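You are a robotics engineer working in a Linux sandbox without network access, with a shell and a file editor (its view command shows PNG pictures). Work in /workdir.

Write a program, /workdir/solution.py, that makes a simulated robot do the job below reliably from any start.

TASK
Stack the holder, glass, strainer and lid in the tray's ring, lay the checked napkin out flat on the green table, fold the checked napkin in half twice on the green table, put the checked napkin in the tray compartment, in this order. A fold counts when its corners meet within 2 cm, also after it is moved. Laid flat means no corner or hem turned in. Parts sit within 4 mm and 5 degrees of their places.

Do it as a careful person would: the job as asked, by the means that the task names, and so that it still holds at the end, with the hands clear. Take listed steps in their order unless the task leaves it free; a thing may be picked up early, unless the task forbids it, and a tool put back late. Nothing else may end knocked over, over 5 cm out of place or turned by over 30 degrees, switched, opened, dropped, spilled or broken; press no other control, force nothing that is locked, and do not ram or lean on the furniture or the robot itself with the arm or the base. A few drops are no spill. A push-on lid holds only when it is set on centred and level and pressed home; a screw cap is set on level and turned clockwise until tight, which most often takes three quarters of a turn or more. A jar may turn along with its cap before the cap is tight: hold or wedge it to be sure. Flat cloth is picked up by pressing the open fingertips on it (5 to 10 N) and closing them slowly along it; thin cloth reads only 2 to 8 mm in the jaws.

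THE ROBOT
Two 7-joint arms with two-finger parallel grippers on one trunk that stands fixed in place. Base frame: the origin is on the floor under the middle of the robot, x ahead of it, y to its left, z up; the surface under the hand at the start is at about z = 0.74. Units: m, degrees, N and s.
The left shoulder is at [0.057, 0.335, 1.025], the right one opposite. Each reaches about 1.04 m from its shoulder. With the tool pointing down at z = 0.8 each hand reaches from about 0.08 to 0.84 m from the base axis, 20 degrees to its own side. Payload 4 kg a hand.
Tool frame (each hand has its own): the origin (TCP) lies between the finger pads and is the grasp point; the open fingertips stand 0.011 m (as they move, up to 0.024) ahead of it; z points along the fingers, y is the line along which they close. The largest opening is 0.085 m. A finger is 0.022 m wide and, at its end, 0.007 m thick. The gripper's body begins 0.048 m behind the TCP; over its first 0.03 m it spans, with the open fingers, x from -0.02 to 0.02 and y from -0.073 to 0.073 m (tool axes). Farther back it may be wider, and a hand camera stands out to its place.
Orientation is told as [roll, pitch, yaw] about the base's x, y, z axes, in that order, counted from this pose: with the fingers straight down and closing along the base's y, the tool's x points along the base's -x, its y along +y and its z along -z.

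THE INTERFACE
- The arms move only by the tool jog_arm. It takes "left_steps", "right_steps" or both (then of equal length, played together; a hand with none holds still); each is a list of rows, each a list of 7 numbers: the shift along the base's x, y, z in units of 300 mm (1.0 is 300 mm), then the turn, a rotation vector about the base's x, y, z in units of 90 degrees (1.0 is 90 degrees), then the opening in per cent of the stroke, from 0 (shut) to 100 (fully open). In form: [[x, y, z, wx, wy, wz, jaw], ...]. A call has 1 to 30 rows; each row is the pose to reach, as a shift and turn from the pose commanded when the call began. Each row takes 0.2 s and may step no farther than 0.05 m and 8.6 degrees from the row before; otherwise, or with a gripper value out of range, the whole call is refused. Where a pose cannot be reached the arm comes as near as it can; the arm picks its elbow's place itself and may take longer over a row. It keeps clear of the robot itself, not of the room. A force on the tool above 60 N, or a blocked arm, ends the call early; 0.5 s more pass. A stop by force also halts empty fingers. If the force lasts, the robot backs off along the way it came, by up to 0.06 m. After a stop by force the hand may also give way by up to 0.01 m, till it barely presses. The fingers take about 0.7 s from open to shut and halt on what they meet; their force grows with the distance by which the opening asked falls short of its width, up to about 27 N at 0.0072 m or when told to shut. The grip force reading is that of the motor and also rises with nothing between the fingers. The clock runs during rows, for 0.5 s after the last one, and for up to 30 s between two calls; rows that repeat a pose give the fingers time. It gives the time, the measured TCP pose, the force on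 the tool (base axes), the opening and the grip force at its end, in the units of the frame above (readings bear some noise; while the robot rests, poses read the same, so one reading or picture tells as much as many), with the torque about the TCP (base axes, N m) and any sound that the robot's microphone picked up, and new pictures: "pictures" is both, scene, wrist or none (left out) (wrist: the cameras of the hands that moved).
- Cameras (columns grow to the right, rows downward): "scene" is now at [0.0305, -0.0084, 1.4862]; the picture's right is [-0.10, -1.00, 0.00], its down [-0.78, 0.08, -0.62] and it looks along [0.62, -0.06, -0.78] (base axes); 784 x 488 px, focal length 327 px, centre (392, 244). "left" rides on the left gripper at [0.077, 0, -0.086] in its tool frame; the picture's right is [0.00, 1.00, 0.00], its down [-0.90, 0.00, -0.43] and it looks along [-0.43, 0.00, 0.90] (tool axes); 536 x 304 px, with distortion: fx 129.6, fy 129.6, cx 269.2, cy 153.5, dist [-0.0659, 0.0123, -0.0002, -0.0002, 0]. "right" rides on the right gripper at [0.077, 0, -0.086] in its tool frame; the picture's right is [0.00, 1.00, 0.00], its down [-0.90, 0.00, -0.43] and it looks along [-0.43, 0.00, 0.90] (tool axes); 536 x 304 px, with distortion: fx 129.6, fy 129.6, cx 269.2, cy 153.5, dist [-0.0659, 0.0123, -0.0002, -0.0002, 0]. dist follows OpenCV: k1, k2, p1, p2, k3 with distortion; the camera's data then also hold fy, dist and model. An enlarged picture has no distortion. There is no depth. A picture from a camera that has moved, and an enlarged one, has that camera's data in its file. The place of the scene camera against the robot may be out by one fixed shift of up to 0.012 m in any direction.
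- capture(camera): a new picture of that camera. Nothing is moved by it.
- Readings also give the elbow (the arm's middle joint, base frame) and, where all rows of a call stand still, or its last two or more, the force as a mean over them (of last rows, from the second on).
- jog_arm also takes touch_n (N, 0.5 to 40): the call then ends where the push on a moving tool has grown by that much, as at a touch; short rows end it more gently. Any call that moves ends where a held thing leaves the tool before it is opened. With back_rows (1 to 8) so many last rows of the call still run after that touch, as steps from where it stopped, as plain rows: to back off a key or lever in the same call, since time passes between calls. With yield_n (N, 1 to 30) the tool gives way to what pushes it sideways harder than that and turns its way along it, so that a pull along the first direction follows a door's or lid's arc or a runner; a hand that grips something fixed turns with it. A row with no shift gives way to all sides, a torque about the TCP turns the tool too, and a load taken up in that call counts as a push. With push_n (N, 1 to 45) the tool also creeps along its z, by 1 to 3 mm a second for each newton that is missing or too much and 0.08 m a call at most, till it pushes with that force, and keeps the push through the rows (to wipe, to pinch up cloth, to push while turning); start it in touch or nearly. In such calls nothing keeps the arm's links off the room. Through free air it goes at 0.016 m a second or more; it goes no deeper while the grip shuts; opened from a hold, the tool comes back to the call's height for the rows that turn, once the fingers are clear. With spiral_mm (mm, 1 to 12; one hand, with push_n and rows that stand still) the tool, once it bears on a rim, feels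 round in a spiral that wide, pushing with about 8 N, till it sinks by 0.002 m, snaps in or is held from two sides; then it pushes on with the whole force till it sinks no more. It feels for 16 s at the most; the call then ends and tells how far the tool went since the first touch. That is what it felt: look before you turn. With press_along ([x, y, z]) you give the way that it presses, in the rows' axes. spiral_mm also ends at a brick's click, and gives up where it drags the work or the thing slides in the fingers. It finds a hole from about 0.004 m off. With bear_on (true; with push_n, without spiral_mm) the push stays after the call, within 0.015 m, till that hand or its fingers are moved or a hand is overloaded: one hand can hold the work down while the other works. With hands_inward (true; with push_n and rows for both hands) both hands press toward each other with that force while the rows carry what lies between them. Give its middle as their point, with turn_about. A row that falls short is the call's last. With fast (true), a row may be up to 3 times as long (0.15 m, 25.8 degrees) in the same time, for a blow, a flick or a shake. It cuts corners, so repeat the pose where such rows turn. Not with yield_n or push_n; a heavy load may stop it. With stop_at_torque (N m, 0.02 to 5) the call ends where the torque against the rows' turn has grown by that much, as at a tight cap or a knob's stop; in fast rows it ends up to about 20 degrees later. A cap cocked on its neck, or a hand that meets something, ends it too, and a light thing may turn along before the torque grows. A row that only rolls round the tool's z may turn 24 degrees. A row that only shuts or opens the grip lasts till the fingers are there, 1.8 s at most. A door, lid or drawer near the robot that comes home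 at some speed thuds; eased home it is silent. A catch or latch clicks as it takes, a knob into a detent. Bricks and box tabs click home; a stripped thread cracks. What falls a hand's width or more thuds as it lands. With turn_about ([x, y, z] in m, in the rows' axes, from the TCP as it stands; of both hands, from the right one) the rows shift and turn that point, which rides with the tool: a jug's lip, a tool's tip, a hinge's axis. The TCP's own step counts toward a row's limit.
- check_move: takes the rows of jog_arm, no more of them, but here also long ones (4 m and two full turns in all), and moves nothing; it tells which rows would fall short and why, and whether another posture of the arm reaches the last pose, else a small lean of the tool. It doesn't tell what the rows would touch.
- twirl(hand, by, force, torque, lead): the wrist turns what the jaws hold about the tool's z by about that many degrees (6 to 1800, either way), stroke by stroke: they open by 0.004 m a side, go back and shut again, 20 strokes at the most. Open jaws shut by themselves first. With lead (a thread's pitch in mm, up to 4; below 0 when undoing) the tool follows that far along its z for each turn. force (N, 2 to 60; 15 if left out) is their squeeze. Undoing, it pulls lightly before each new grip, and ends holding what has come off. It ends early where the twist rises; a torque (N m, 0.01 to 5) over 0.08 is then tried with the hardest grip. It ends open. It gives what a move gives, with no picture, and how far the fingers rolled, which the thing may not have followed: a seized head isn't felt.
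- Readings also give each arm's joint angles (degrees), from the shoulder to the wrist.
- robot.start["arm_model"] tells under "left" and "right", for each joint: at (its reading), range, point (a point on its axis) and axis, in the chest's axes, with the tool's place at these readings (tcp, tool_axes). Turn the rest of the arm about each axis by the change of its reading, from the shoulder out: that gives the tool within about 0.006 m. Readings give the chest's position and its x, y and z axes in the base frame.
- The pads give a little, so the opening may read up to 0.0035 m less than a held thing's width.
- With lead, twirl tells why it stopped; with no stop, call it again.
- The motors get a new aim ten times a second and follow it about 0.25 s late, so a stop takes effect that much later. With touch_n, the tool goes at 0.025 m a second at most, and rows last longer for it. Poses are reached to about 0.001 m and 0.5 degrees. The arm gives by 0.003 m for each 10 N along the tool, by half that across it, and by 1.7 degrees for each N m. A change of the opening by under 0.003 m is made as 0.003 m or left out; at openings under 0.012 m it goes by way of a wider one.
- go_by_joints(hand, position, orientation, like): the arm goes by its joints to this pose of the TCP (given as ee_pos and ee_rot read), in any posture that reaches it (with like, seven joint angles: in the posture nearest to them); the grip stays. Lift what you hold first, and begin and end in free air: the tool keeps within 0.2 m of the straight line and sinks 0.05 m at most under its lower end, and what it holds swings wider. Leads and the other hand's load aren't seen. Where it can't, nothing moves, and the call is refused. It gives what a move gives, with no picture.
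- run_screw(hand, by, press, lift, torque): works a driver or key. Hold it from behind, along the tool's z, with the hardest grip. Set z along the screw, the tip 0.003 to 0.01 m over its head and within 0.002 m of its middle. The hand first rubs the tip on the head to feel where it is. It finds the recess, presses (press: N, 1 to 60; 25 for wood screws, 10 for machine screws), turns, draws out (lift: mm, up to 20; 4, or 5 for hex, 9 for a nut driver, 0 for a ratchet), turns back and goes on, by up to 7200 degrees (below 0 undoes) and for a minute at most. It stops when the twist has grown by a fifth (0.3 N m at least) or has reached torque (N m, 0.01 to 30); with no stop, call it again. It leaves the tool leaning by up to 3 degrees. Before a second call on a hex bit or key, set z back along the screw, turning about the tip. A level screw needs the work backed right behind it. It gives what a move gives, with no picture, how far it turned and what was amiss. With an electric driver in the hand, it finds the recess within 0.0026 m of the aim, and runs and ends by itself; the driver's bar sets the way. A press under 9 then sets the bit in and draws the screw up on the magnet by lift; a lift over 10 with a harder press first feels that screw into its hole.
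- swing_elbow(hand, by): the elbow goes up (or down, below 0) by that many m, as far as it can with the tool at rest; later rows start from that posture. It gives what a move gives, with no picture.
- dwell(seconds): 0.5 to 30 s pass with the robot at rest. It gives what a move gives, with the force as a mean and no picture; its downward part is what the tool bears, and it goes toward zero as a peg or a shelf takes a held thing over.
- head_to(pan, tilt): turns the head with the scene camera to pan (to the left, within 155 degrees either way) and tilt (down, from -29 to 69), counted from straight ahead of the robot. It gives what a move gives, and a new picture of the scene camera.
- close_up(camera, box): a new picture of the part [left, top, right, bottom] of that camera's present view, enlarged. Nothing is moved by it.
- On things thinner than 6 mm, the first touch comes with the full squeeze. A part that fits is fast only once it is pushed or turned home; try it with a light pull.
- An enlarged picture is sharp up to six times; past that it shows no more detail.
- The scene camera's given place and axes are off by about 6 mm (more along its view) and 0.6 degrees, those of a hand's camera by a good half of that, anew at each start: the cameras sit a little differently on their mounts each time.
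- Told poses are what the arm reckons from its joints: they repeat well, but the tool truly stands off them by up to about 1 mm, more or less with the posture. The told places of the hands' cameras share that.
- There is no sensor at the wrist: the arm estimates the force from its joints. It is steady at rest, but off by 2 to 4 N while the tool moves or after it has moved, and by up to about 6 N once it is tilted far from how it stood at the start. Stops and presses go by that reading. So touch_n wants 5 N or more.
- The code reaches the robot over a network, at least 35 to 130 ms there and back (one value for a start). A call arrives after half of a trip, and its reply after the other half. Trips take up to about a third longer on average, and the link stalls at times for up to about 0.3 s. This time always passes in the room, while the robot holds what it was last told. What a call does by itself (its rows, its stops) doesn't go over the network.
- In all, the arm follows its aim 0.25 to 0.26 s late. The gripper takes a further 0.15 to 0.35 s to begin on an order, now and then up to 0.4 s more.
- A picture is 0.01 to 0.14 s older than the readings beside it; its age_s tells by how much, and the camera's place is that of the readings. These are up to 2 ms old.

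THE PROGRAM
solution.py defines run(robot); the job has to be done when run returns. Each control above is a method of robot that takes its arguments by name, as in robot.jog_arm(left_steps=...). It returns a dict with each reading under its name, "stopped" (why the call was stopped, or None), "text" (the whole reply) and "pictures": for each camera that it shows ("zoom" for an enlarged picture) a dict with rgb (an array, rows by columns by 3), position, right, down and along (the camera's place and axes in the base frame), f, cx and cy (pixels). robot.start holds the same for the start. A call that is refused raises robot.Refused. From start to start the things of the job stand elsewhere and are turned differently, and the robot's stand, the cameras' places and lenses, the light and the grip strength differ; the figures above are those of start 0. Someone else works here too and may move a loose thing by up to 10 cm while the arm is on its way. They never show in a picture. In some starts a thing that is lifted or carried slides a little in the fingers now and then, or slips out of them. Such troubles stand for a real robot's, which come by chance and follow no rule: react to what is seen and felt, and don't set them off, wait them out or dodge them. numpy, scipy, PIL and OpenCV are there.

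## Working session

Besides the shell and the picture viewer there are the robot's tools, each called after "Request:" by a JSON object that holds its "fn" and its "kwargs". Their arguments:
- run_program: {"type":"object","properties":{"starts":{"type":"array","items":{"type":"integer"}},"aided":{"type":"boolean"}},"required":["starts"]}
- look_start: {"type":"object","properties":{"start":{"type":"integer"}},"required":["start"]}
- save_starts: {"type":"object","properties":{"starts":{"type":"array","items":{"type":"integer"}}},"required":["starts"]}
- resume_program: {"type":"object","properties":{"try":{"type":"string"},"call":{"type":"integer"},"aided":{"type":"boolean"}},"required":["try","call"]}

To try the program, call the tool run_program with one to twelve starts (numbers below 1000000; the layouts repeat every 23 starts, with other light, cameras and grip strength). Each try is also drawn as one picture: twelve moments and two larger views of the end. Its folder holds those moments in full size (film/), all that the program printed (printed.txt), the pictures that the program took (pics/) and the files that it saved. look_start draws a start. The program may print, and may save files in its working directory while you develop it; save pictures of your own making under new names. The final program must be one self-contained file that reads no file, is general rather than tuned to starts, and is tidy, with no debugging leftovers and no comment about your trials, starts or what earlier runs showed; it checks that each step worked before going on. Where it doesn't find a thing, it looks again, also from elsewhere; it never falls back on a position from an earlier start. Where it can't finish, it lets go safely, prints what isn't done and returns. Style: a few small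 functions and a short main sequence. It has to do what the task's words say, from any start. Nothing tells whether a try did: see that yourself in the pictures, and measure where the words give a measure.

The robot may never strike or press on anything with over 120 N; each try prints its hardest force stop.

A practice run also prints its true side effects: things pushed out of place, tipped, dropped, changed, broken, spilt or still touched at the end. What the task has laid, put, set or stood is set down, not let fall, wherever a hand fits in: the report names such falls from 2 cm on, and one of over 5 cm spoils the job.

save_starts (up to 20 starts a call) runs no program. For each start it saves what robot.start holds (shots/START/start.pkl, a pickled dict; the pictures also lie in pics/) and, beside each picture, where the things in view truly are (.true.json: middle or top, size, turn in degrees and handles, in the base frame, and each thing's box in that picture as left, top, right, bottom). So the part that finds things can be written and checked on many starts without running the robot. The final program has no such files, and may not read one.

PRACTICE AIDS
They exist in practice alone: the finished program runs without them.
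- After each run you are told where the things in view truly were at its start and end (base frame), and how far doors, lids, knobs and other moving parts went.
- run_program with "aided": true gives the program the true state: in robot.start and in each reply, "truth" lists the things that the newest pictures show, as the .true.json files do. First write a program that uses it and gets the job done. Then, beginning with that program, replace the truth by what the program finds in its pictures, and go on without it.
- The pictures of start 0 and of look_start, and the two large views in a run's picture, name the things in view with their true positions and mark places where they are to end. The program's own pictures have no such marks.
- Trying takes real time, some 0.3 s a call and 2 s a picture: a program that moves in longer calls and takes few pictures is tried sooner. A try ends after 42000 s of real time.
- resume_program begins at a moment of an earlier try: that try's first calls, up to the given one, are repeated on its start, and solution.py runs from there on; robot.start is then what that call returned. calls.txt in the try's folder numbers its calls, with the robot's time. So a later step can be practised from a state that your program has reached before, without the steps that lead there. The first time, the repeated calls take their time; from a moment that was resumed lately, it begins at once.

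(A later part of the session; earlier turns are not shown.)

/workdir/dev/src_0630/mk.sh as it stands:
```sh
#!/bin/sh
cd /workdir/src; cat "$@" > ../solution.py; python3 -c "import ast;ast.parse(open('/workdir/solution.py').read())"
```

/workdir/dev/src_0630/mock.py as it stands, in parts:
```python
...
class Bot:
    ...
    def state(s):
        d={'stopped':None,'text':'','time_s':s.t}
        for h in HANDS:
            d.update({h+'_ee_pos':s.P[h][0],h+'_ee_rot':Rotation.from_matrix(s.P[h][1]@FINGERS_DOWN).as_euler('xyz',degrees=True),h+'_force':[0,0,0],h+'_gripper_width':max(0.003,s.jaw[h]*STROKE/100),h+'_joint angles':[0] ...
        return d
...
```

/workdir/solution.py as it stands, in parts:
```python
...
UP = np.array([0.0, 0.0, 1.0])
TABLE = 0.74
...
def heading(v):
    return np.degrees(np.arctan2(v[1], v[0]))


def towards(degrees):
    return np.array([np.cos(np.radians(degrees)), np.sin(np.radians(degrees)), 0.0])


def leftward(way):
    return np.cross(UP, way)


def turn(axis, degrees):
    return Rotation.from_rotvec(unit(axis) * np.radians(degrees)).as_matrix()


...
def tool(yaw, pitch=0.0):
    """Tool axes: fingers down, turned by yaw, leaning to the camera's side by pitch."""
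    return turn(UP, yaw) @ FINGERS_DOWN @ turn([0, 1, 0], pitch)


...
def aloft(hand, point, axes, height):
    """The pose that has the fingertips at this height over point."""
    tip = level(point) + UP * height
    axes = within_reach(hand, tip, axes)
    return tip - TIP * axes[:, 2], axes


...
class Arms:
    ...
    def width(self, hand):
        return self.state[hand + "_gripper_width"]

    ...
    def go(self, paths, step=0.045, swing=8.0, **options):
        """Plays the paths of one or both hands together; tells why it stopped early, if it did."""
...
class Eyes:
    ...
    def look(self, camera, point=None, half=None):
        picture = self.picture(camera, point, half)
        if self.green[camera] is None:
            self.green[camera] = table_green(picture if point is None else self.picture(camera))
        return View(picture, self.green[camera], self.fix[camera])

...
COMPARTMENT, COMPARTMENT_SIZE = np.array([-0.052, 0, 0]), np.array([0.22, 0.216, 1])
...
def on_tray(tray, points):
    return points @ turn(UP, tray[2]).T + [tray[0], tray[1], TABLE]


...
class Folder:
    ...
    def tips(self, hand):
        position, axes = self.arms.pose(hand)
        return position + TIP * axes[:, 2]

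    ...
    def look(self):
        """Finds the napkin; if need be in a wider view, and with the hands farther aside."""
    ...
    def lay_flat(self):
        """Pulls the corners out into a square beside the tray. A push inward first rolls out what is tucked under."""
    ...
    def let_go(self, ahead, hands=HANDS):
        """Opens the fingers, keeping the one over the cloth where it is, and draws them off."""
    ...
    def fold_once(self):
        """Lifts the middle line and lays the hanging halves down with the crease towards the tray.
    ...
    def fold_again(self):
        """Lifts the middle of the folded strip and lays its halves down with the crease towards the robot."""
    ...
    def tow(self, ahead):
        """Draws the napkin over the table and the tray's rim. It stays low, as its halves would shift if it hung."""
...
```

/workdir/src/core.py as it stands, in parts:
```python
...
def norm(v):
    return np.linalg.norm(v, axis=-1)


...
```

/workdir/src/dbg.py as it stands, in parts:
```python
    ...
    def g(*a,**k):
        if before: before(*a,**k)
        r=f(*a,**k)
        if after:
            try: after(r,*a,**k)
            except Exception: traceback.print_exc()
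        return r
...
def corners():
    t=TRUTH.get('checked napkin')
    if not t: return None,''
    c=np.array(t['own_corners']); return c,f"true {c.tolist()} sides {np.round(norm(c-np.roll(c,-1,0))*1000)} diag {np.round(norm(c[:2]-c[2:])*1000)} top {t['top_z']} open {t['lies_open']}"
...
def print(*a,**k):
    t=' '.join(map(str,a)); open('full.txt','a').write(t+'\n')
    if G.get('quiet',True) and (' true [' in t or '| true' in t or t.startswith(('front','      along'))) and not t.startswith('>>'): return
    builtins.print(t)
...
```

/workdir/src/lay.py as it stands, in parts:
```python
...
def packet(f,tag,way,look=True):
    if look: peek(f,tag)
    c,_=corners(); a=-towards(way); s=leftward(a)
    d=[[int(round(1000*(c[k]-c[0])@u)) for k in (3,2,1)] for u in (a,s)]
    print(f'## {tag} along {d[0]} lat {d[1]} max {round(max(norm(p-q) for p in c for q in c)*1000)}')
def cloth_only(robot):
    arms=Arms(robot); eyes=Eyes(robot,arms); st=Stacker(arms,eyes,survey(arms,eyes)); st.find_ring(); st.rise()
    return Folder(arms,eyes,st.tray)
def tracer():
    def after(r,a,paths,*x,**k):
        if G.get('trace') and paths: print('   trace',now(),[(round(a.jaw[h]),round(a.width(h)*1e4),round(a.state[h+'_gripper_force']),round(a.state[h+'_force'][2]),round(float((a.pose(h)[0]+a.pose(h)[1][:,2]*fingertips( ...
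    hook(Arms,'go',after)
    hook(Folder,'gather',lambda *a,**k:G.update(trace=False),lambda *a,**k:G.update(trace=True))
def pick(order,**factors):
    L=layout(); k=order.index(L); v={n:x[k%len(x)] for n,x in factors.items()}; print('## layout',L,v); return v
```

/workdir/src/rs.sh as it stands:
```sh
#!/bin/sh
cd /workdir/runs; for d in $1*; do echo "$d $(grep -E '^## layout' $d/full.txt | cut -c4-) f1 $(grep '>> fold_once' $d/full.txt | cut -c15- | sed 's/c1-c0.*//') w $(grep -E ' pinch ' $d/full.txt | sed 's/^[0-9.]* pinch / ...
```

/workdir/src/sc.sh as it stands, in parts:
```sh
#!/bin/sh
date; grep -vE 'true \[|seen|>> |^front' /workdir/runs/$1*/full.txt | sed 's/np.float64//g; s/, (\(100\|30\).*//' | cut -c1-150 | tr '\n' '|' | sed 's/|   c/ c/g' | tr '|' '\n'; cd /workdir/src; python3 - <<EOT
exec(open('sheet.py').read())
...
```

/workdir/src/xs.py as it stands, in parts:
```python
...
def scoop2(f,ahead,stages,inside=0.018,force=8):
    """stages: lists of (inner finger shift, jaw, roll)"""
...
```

```bash
cd /workdir/src
python3 tb.py 084 088 | cut -c1-220; ./rs.sh 084 | grep -oE "^084_start[0-9]+ layout [0-9]+ \{[^}]*\}|fold2 along[^|]*" | paste - - | cut -c1-160
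```

```text
084_185 f1y [-5  2] top 0.753 0.764 w [27, 32] 22 pin [-139, 134, 135, -134] hang dz [-1 -3] dy [0 1] sep 18 f2 al [6 5] 6 fin  8
084_186 f1y [-8  1] top 0.756 0.764 w [19, 31] 6 pin [-144, 138, 143, -143] hang dz [-3 -1] dy [-4 -5] sep 32 f2 al [ 5 -3] 9 fin  19
084_187 f1y [-3  0] top 0.755 0.765 w [24, 56] 35 pin [-140, 135, 136, -140] hang dz [-11  -5] dy [8 2] sep 27 f2 al [12  6] 10 fin  19
084_191 f1y [-3  2] top 0.754 0.767 w [39, 55] 6 pin [-143, 141, 141, -143] hang dz [-5 -9] dy [ 1 10] sep 20 f2 al [10  4] 6 fin  14
084_192 f1y [-8  0] top 0.755 0.765 w [27, 46] 29 pin [-137, 145, 145, -135] hang dz [-5 -3] dy [4 7] sep 20 f2 al [11  1] 9 fin  11
084_193 f1y [-3  2] top 0.753 0.763 w [37, 28] 34 pin [-141, 143, 144, -141] hang dz [ -6 -11] dy [ 7 12] sep 36 f2 al [7 8] -1 fin  56
084_196 f1y [-9  0] top 0.755 0.766 w [60, 44] 29 pin [-135, 141, 141, -134] hang dz [ 3 -3] dy [0 7] sep 48 f2 al [1 4] 16 fin  31
084_197 f1y [-5  1] top 0.755 0.767 w [27, 47] 22 pin [-140, 145, 148, -139] hang dz [-8 -8] dy [-5  9] sep 15 f2 al [12  6] 9 fin  61
084_198 f1y [-5  0] top 0.754 0.769 w [29, 43] 34 pin [-142, 141, 140, -146] hang dz [-10  -7] dy [ 1 13] sep 20 f2 al [16  6] 9 fin  48
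084_199 f1y [-8  0] top 0.755 0.768 w [29, 23] 30 pin [-138, 142, 145, -132] hang dz [-4 -9] dy [ 0 -5] sep 6 f2 al [10  8] 5 fin  29
084_200 f1y [-8  0] top 0.755 0.766 w [36, 32] 37 pin [-144, 140, 141, -143] hang dz [-6 -2] dy [-3  4] sep 20 f2 al [12  0] 11 fin  32
084_202 f1y [-4  1] top 0.753 0.764 w [28, 31] 28 pin [-144, 142, 140, -144] hang dz [-4 -4] dy [-1 -3] sep 19 f2 al [7 3] 6 fin  11
088_208 f1y [-3  1] top 0.755 0.767 w [24, 48] 42 pin [-146, 141, 141, -144] hang dz [-4 -5] dy [0 4] sep 11 f2 al [6 4] 0 fin  10
088_210 f1y [-3  0] top 0.754 0.769 w [36, 52] 9 pin [-142, 141, 141, -142] hang dz [-6 -7] dy [-1  6] sep 6 f2 al [6 2] 5 fin  15
088_214 f1y [-3  1] top 0.755 0.768 w [21, 27] 42 pin [-146, 136, 142, -142] hang dz [-1 -6] dy [-4 -2] sep 17 f2 al [2 3] 0 fin  10
088_215 f1y [-1  2] top 0.754 0.764 w [20, 32] 10 pin [-142, 138, 144, -140] hang dz [-4 -6] dy [-5  2] sep 25 f2 al [65  2] 61 fin  34
088_216 f1y [-3  0] top 0.754 0.769 w [24, 57] 28 pin [-144, 146, 147, -143] hang dz [-6 -4] dy [0 8] sep 19 f2 al [8 1] 9 fin  11
088_219 f1y [-8  1] top 0.754 0.762 w [24, 35] 27 pin [-143, 140, 140, -142] hang dz [-5 -3] dy [-6  7] sep 16 f2 al [12  3] 7 fin  36
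088_220 f1y [-5  1] top 0.755 0.764 w [21, 38] 33 pin [-142, 148, 149, -141] hang dz [-8 -6] dy [ 0 -1] sep 17 f2 al [13  2] 17 fin  18
088_221 f1y [-2  0] top 0.754 0.766 w [24, 29] 41 pin [-140, 141, 140, -144] hang dz [-8 -5] dy [-1 11] sep 27 f2 al [13  4] 9 fin  13
088_222 f1y [-7  0] top 0.755 0.765 w [28, 48] 22 pin [-143, 141, 143, -143] hang dz [-8 -7] dy [ 3 11] sep 24 f2 al [16  5] 12 fin  25
088_223 f1y [-10   1] top 0.755 0.764 w [29, 65] 22 pin [-143, 142, 142, -142] hang dz [-6 -4] dy [-1 10] sep 12 f2 al [10  3] 9 fin  14
088_225 f1y [-5  2] top 0.754 0.768 w [32, 29] 34 pin [-142, 143, 142, -140] hang dz [-4 -4] dy [-1  5] sep 31 f2 al [ 3 -2] 3 fin  12
084_start185 layout 1 {'jaw': 64, 'yaw': -3, 'roll': 0}	fold2 along [6, 11, 6] lat [2, -4, -9] max 12
084_start186 layout 2 {'jaw': 50, 'yaw': 3, 'roll': 0}	fold2 along [5, 6, 9] lat [-1, 11, 12] max 15
084_start187 layout 3 {'jaw': 64, 'yaw': 3, 'roll': 5}	fold2 along [12, 16, 10] lat [7, -9, -8] max 18
084_start191 layout 7 {'jaw': 50, 'yaw': 0, 'roll': 0}	fold2 along [10, 10, 6] lat [4, 11, 4] max 15
084_start192 layout 8 {'jaw': 64, 'yaw': 3, 'roll': 0}	fold2 along [11, 10, 9] lat [2, 8, -1] max 13
084_start193 layout 9 {'jaw': 50, 'yaw': -3, 'roll': 5}	fold2 along [7, 7, -1] lat [4, 11, 0] max 14
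084_start196 layout 12 {'jaw': 64, 'yaw': 0, 'roll': 5}	fold2 along [1, 20, 16] lat [12, 22, 10] max 30
084_start197 layout 13 {'jaw': 50, 'yaw': 0, 'roll': 5}	fold2 along [12, 15, 9] lat [5, 12, -1] max 19
084_start198 layout 14 {'jaw': 50, 'yaw': -3, 'roll': 0}	fold2 along [16, 15, 9] lat [8, 15, 2] max 21
084_start199 layout 15 {'jaw': 64, 'yaw': 0, 'roll': 0}	fold2 along [10, 13, 5] lat [5, -15, -9] max 20
084_start200 layout 16 {'jaw': 50, 'yaw': 3, 'roll': 5}	fold2 along [12, 11, 11] lat [-2, 4, 0] max 13
084_start202 layout 18 {'jaw': 64, 'yaw': -3, 'roll': 5}	fold2 along [7, 9, 6] lat [0, -8, -3] max 12
```

```bash
cd /workdir/runs; for d in 088_*; do echo $d $(grep -E 'trace' $d/full.txt | grep -E '\[\((18), ' | sed 's/np.float64//g; s/.*trace [0-9.]* //; s/, (100.*//; s/, (30.*//' | sed -E 's/\(18, [0-9]+, [0-9]+, -?[0-9]+, (-?[0-9.]+)\)/\1/g' | tr '\n' ' '); done
```

```text
088_start208 [3.1, 3.5] [3.3, 3.1] [5.8 [5.5 [5.9
088_start209 [2.7, 3.6] [2.6, 3.2]
088_start210 [3.1, 3.7] [2.7, 3.6] [3.7
088_start214 [3.5, 3.2] [3.5, 2.9] [3.6
088_start215 [3.7, 3.1] [3.5, 3.2] [4.8
088_start216 [3.2, 3.1] [3.3, 2.9] [2.9
088_start219 [3.6, 2.9] [3.7, 2.8] [5.4
088_start220 [3.3, 3.5] [3.5, 3.2] [3.1
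088_start221 [3.7, 3.6] [3.4, 3.3] [4.2
088_start222 [3.7, 3.6] [3.5, 3.6] [5.8
088_start223 [3.3, 3.7] [3.5, 3.5] [3.4
088_start225 [3.8, 4.2] [3.7, 3.4] [6.4
```

```bash
cd /workdir/src; cat > rg.py <<'EOF'
import glob,re,sys,numpy as np
np.set_printoptions(linewidth=220,suppress=True,precision=2)
def vecs(l): return np.array([eval(x) for x in re.findall(r'\[[^\[\]]*\]',l)])
def feats(d):
    L=open(d+'/full.txt').read().split('\n'); o={}
    i=[k for k,l in enumerate(L) if l.startswith('>> fold_once')]
    if not i: return None
    f1=vecs(L[i[0]]); rest=L[i[0]:]; g=lambda p:[l for l in rest if p in l]
    if not g('>> hang') or not g('## fold2'): return None
    lay=[l for l in L if l.startswith('## layout')]
    if lay: o.update({'v_'+k:v for k,v in eval(lay[0][lay[0].index('{'):]).items()})
    h=vecs(g('>> hang')[0]); f2=vecs(g('## fold2')[0])
    o.update(f1x3=f1[0,0],f1x2=f1[1,0],f1y3=f1[0,1],f1y2=f1[1,1],f1y10=f1[2,1])
    st=g('stagger')
    if st: o['stag']=np.mean([float(x) for x in re.findall(r'-?[\d.]+',st[0].split('stagger')[1])])
    e=vecs(g(' sight ')[0].split('ends')[1].replace('[[','[').replace(']]',']')); o['width']=np.linalg.norm(e[0]-e[1])*1000; o['yaw']=np.degrees(np.arctan2(*(e[1]-e[0])[::-1]))+90
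    p=eval(re.search(r'\[\(.*\)\]',g(' pinch ')[0]).group(0)); o.update(wl=p[0][0]*1e3,wr=p[1][0]*1e3)
    dr=eval(g(' pinch ')[0].split('drift')[1]); o.update(drl=dr[0],drr=dr[1])
    pin=eval(g('      along')[0].split('along')[1]); o.update(pin=np.mean(pin))
    o['top']=float(re.search(r'top ([\d.]+)',g('pinched true')[0]).group(1))*1000-740
    o.update(hz3=h[0,2],hz2=h[1,2],hy3=h[0,1],hy2=h[1,1],hx10=h[2,0],hy10=h[2,1],hz10=h[2,2],hx3=h[0,0],hx2=h[1,0])
    o.update(a3=f2[0,0],a2=f2[0,1],a1=f2[0,2],l3=f2[1,0],l2=f2[1,1],l1=f2[1,2],l21=f2[1,1]-f2[1,2],mx=int(g('## fold2')[0].split('max')[1]))
    return o
def table(pats,keep=lambda o:True):
    R=[(d[14:].replace('start',''),feats(d)) for p in pats for d in sorted(glob.glob(f'/workdir/runs/{p}*'))]
    return [(n,o) for n,o in R if o and keep(o)]
def corr(R,ys,thr=0.4):
    K=[k for k in R[0][1] if all(k in o and not isinstance(o[k],str) for _,o in R)]
    X={k:np.array([o[k] for _,o in R],float) for k in K}
    print('n',len(R),' '.join(f'{k}={X[k].mean():.1f}±{X[k].std():.1f}' for k in K if not k.startswith('v_')))
    for y in ys: print(y,' '.join(f'{k}:{np.corrcoef(X[k],X[y])[0,1]:.2f}' for k in K if k!=y and X[k].std()>0 and abs(np.corrcoef(X[k],X[y])[0,1])>thr))
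EOF
python3 - <<'EOF'
exec(open('rg.py').read())
R=table(['081','082','083','084','088'],lambda o:o['mx']<28 and o.get('v_jaw',50)==50)
corr(R,['a3','a2','a1','l3','l2','l1','l21','mx','hy2','hy10'],0.35)
R=table(['084','088'],lambda o:o['mx']<28 and o.get('v_jaw',50)==50)
corr(R,['a3','a2','a1','l3','l2','l1','l21','mx','hy2','hy10'],0.5)
EOF
```

```text
Traceback (most recent call last):
  File "<stdin>", line 2, in <module>
  File "<string>", line 25, in table
  File "<string>", line 11, in feats
ValueError: substring not found
```

```bash
cd /workdir/src; grep -h "^## layout" ../runs/08[1-3]*/full.txt | head -3; sed -i "s/    if lay: o.update/    if lay and '{' in lay[0]: o.update/" rg.py; python3 - <<'EOF'
exec(open('rg.py').read())
R=table(['081','082','083','084','088'],lambda o:o['mx']<28 and o.get('v_jaw',50)==50)
corr(R,['a3','a2','a1','l3','l2','l1','l21','mx','hy2','hy10'],0.35)
R=table(['084','088'],lambda o:o['mx']<28 and o.get('v_jaw',50)==50)
corr(R,['a3','a2','a1','l3','l2','l1','l21','mx','hy2','hy10'],0.5)
EOF
```

```text
## layout 0 {'tow': 'base', 'inset': 0.002}
## layout 2 {'tow': 'side', 'inset': 0.002}
## layout 3 {'tow': 'S', 'inset': 0.002}
n 42 f1x3=0.0±2.8 f1x2=2.9±2.1 f1y3=-4.7±2.5 f1y2=0.9±1.4 f1y10=-7.5±3.9 stag=-6.4±10.4 width=161.3±0.8 yaw=-0.8±0.6 wl=3.1±1.3 wr=3.9±1.3 drl=0.5±0.8 drr=0.8±0.7 pin=0.3±1.9 top=27.2±2.5 hz3=-6.0±2.7 hz2=-6.8±4.3 hy3=-1.5±4.2 hy2=7.3±4.7 hx10=24.3±12.7 hy10=-0.2±3.9 hz10=2.5±5.1 hx3=1.0±2.4 hx2=-2.9±6.5 a3=10.4±4.2 a2=10.8±5.1 a1=6.6±4.4 l3=2.2±3.5 l2=8.9±5.4 l1=1.9±3.5 l21=7.0±4.6 mx=15.9±4.7
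a3 f1y3:-0.35 hz3:-0.75 hy10:-0.40 a2:0.78 a1:0.52 l21:0.37 mx:0.83
a2 hz3:-0.77 hz10:-0.39 a3:0.78 a1:0.72 l3:0.37 l2:0.38 l21:0.42 mx:0.81
a1 f1x3:-0.35 f1y3:-0.37 wl:0.36 hz3:-0.38 hx10:-0.37 hz10:-0.64 a3:0.52 a2:0.72 mx:0.55
l3 hy3:0.68 a2:0.37 l21:0.38 mx:0.47
l2 hz3:-0.46 hy2:0.51 hy10:0.36 a2:0.38 l1:0.54 l21:0.77 mx:0.41
l1 width:0.36 hy10:0.69 l2:0.54
l21 width:-0.39 hz3:-0.60 hz2:-0.40 hy2:0.82 a3:0.37 a2:0.42 l3:0.38 l2:0.77 mx:0.39
mx f1y10:-0.35 pin:0.37 hz3:-0.70 a3:0.83 a2:0.81 a1:0.55 l3:0.47 l2:0.41 l21:0.39
hy2 f1y10:-0.36 width:-0.39 hz3:-0.50 hz2:-0.62 hy3:0.45 l2:0.51 l21:0.82
hy10 hx10:-0.38 hz10:-0.38 a3:-0.40 l2:0.36 l1:0.69
n 16 f1x3=-0.1±2.8 f1x2=2.5±2.0 f1y3=-5.1±2.4 f1y2=0.8±0.7 f1y10=-7.1±3.1 stag=-10.3±7.2 width=161.3±0.9 yaw=-0.9±0.7 wl=3.9±1.5 wr=4.8±1.2 drl=0.7±0.8 drr=0.7±0.7 pin=-0.2±1.8 top=26.1±2.2 hz3=-5.9±2.2 hz2=-5.6±2.5 hy3=-0.9±3.1 hy2=6.4±5.1 hx10=20.2±7.9 hy10=1.7±3.5 hz10=0.6±2.9 hx3=1.1±1.3 hx2=-2.2±5.2 a3=9.4±4.2 a2=10.0±5.0 a1=7.1±4.7 l3=2.4±3.5 l2=10.1±4.3 l1=3.2±3.8 l21=6.8±5.1 mx=15.5±4.8
a3 f1x3:-0.55 f1y10:-0.60 hz3:-0.86 hy2:0.54 hy10:-0.55 hz10:-0.68 hx3:-0.62 a2:0.92 a1:0.71 l3:0.72 l2:0.65 l21:0.65 mx:0.82
a2 f1y10:-0.52 wl:0.52 hz3:-0.84 hz10:-0.69 hx3:-0.56 a3:0.92 a1:0.83 l3:0.71 l2:0.61 mx:0.87
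a1 f1y10:-0.51 hz3:-0.61 hz10:-0.86 hx3:-0.53 a3:0.71 a2:0.83 mx:0.75
l3 hz3:-0.67 hz2:-0.53 hy2:0.54 a3:0.72 a2:0.71 l2:0.69 l21:0.67 mx:0.68
l2 f1y10:-0.63 wr:0.53 hz3:-0.72 hy2:0.58 hz10:-0.53 hx3:-0.73 a3:0.65 a2:0.61 l3:0.69 l21:0.69 mx:0.88
l1 width:0.59 hy2:-0.56 hy10:0.75 l21:-0.56
l21 f1x3:-0.67 f1x2:-0.57 f1y10:-0.55 width:-0.56 wr:0.55 hz3:-0.69 hy2:0.90 hy10:-0.74 a3:0.65 l3:0.67 l2:0.69 l1:-0.56 mx:0.53
mx f1y10:-0.68 hz3:-0.85 hz10:-0.71 hx3:-0.75 a3:0.82 a2:0.87 a1:0.75 l3:0.68 l2:0.88 l21:0.53
hy2 f1x3:-0.74 f1x2:-0.74 width:-0.62 wr:0.61 hz3:-0.64 hz2:-0.53 hy10:-0.75 a3:0.54 l3:0.54 l2:0.58 l1:-0.56 l21:0.90
hy10 f1x3:0.63 f1x2:0.63 hz3:0.50 hy2:-0.75 a3:-0.55 l1:0.75 l21:-0.74
```

```bash
cd /workdir/src
cat > xe.py <<'EOF'
SCOOPS={
 'A':(20,[[(0,34,0)]*2+[(3,34,0),(6,34,0),(9,34,0),(12,34,0)],[(12,26,0)]*2,[(12,18,0)]*2,[(12,10,0)]*2]),
 'B':(36,[[(0,58,4.5)]*3+[(0,50,5.2),(0,42,6),(0,34,7.2),(0,26,9)],[(0,18,11)]*2]),
 'C':(24,[[(0,42,6)]*3+[(0,34,7.2),(0,26,9)],[(0,18,6)]*2,[(0,10,0)]*2]),
 'D':(22,[[(0,34,8)]*2+[(3,34,8),(6,34,8)],[(6,26,9)]*2,[(6,18,11)]*2,[(6,10,11)]*2])}
def trial(f,name,last):
    A=f.arms; c0,_=corners(); inside,stages=SCOOPS[name]
    try: ahead=scoop2(f,towards(180),stages,inside/1000)
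    except Slipped: ahead=towards(180); G['trace']=False
    w,g=A.width('left'),A.state['left_gripper_force']
    if w>0.0008:
        try:
            if last: f.tow(ahead); f.middle=on_tray(f.tray,COMPARTMENT+0.012*UP); f.park['left']=f.middle+[-0.05,0.3,0.22],tool(-255)
            else:
                ax=turn(leftward(ahead),15)@tool(heading(ahead)+90); t=f.tips('left')
                A.go({'left':[aloft('left',t+0.02*ahead,ax,TABLE+0.015),aloft('left',t+0.04*ahead,ax,TABLE+0.018)]},step=0.015); f.let_go(ahead,['left'])
        except Slipped: name+=' SLIP'; f.let_go(ahead,['left'])
    else: f.let_go(np.zeros(3),['left'])
    f.look(); c,_=corners()
    print(f"## scoop {name} w {w*1e4:.0f}@{g:.0f} moved {np.round((c-c0)[[0,3,2,1]]@ahead*1000).astype(int).tolist()} share {f.napkin.share*4:.2f} top {TRUTH['checked napkin']['top_z']} max {round(max(norm(p-q) for p in c for q in c)*1000)}")
def dev(robot):
    v=pick([7,8,9,12,2,1,13,3,14,15,16,18],mode=['in5','in8','rot'],first=[0,1,2,3]); tracer()
    f=cloth_only(robot); f.lay_flat(); f.fold_once(); ta,sw=f.take_across,f.swing
    if v['mode']=='rot':
        def s2(st,pull=0.0):
            if pull: sw(st[:1],pull=pull); f.pitches=(18,2); return sw([st[1]]*2,pull=1e-6)
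            return sw(st)
        f.swing=s2
    else:
        f.take_across=lambda e,m,i,p,j,fm:ta(e,m,(0.004,0.0055 if v['mode']=='in5' else 0.008),(14,4),j,fm)
        f.swing=lambda st,pull=0.0:sw(st,pull=pull/3)
    try: f.fold_again()
    finally: packet(f,'fold2',180,False)
    for k in range(4): trial(f,'ABCD'[(v['first']+k)%4],k==3)
    packet(f,'final',85,False)
EOF
./mk.sh $(cat ALL) dbg.py lay.py xs.py xe.py; python3 -c "
import ast;ast.parse(open('/workdir/solution.py').read())"; python3 -c "print([230+l for l in [7,8,9,12,2,1,13,3,14,15,16,18]], 230%23)"; grep -h stagger ../runs/08[48]*/full.txt | tr -d ' \n' | sed 's/stagger/ /g'; grep -h stagger ../runs/088*/full.txt | head -3
```

```text
[237, 238, 239, 242, 232, 231, 243, 233, 244, 245, 246, 248] 0
 [-14.413.7] [-12.3-11.6] [-13.6-14.] [-13.-13.9] [-13.2-13.8] [14.3-13.7] [-11.5-12.3] [-12.9-13.2] [-12.3-12.7] [-12.3-11.9] [-11.6-12.6] [14.13.7] [-13.4-14.5] [5.2-14.1] [-12.9-12.9] [-14.2-13.9] [-14.4-13.2] [-14.1-13.5] [-13.9-13.9] [-11.4-12.] [14.514.5] [-12.8-12.6] [-11.9-12.9] [-11.6-11.9]      stagger [-13.4 -14.5]
      stagger [  5.2 -14.1]
      stagger [-12.9 -12.9]
```

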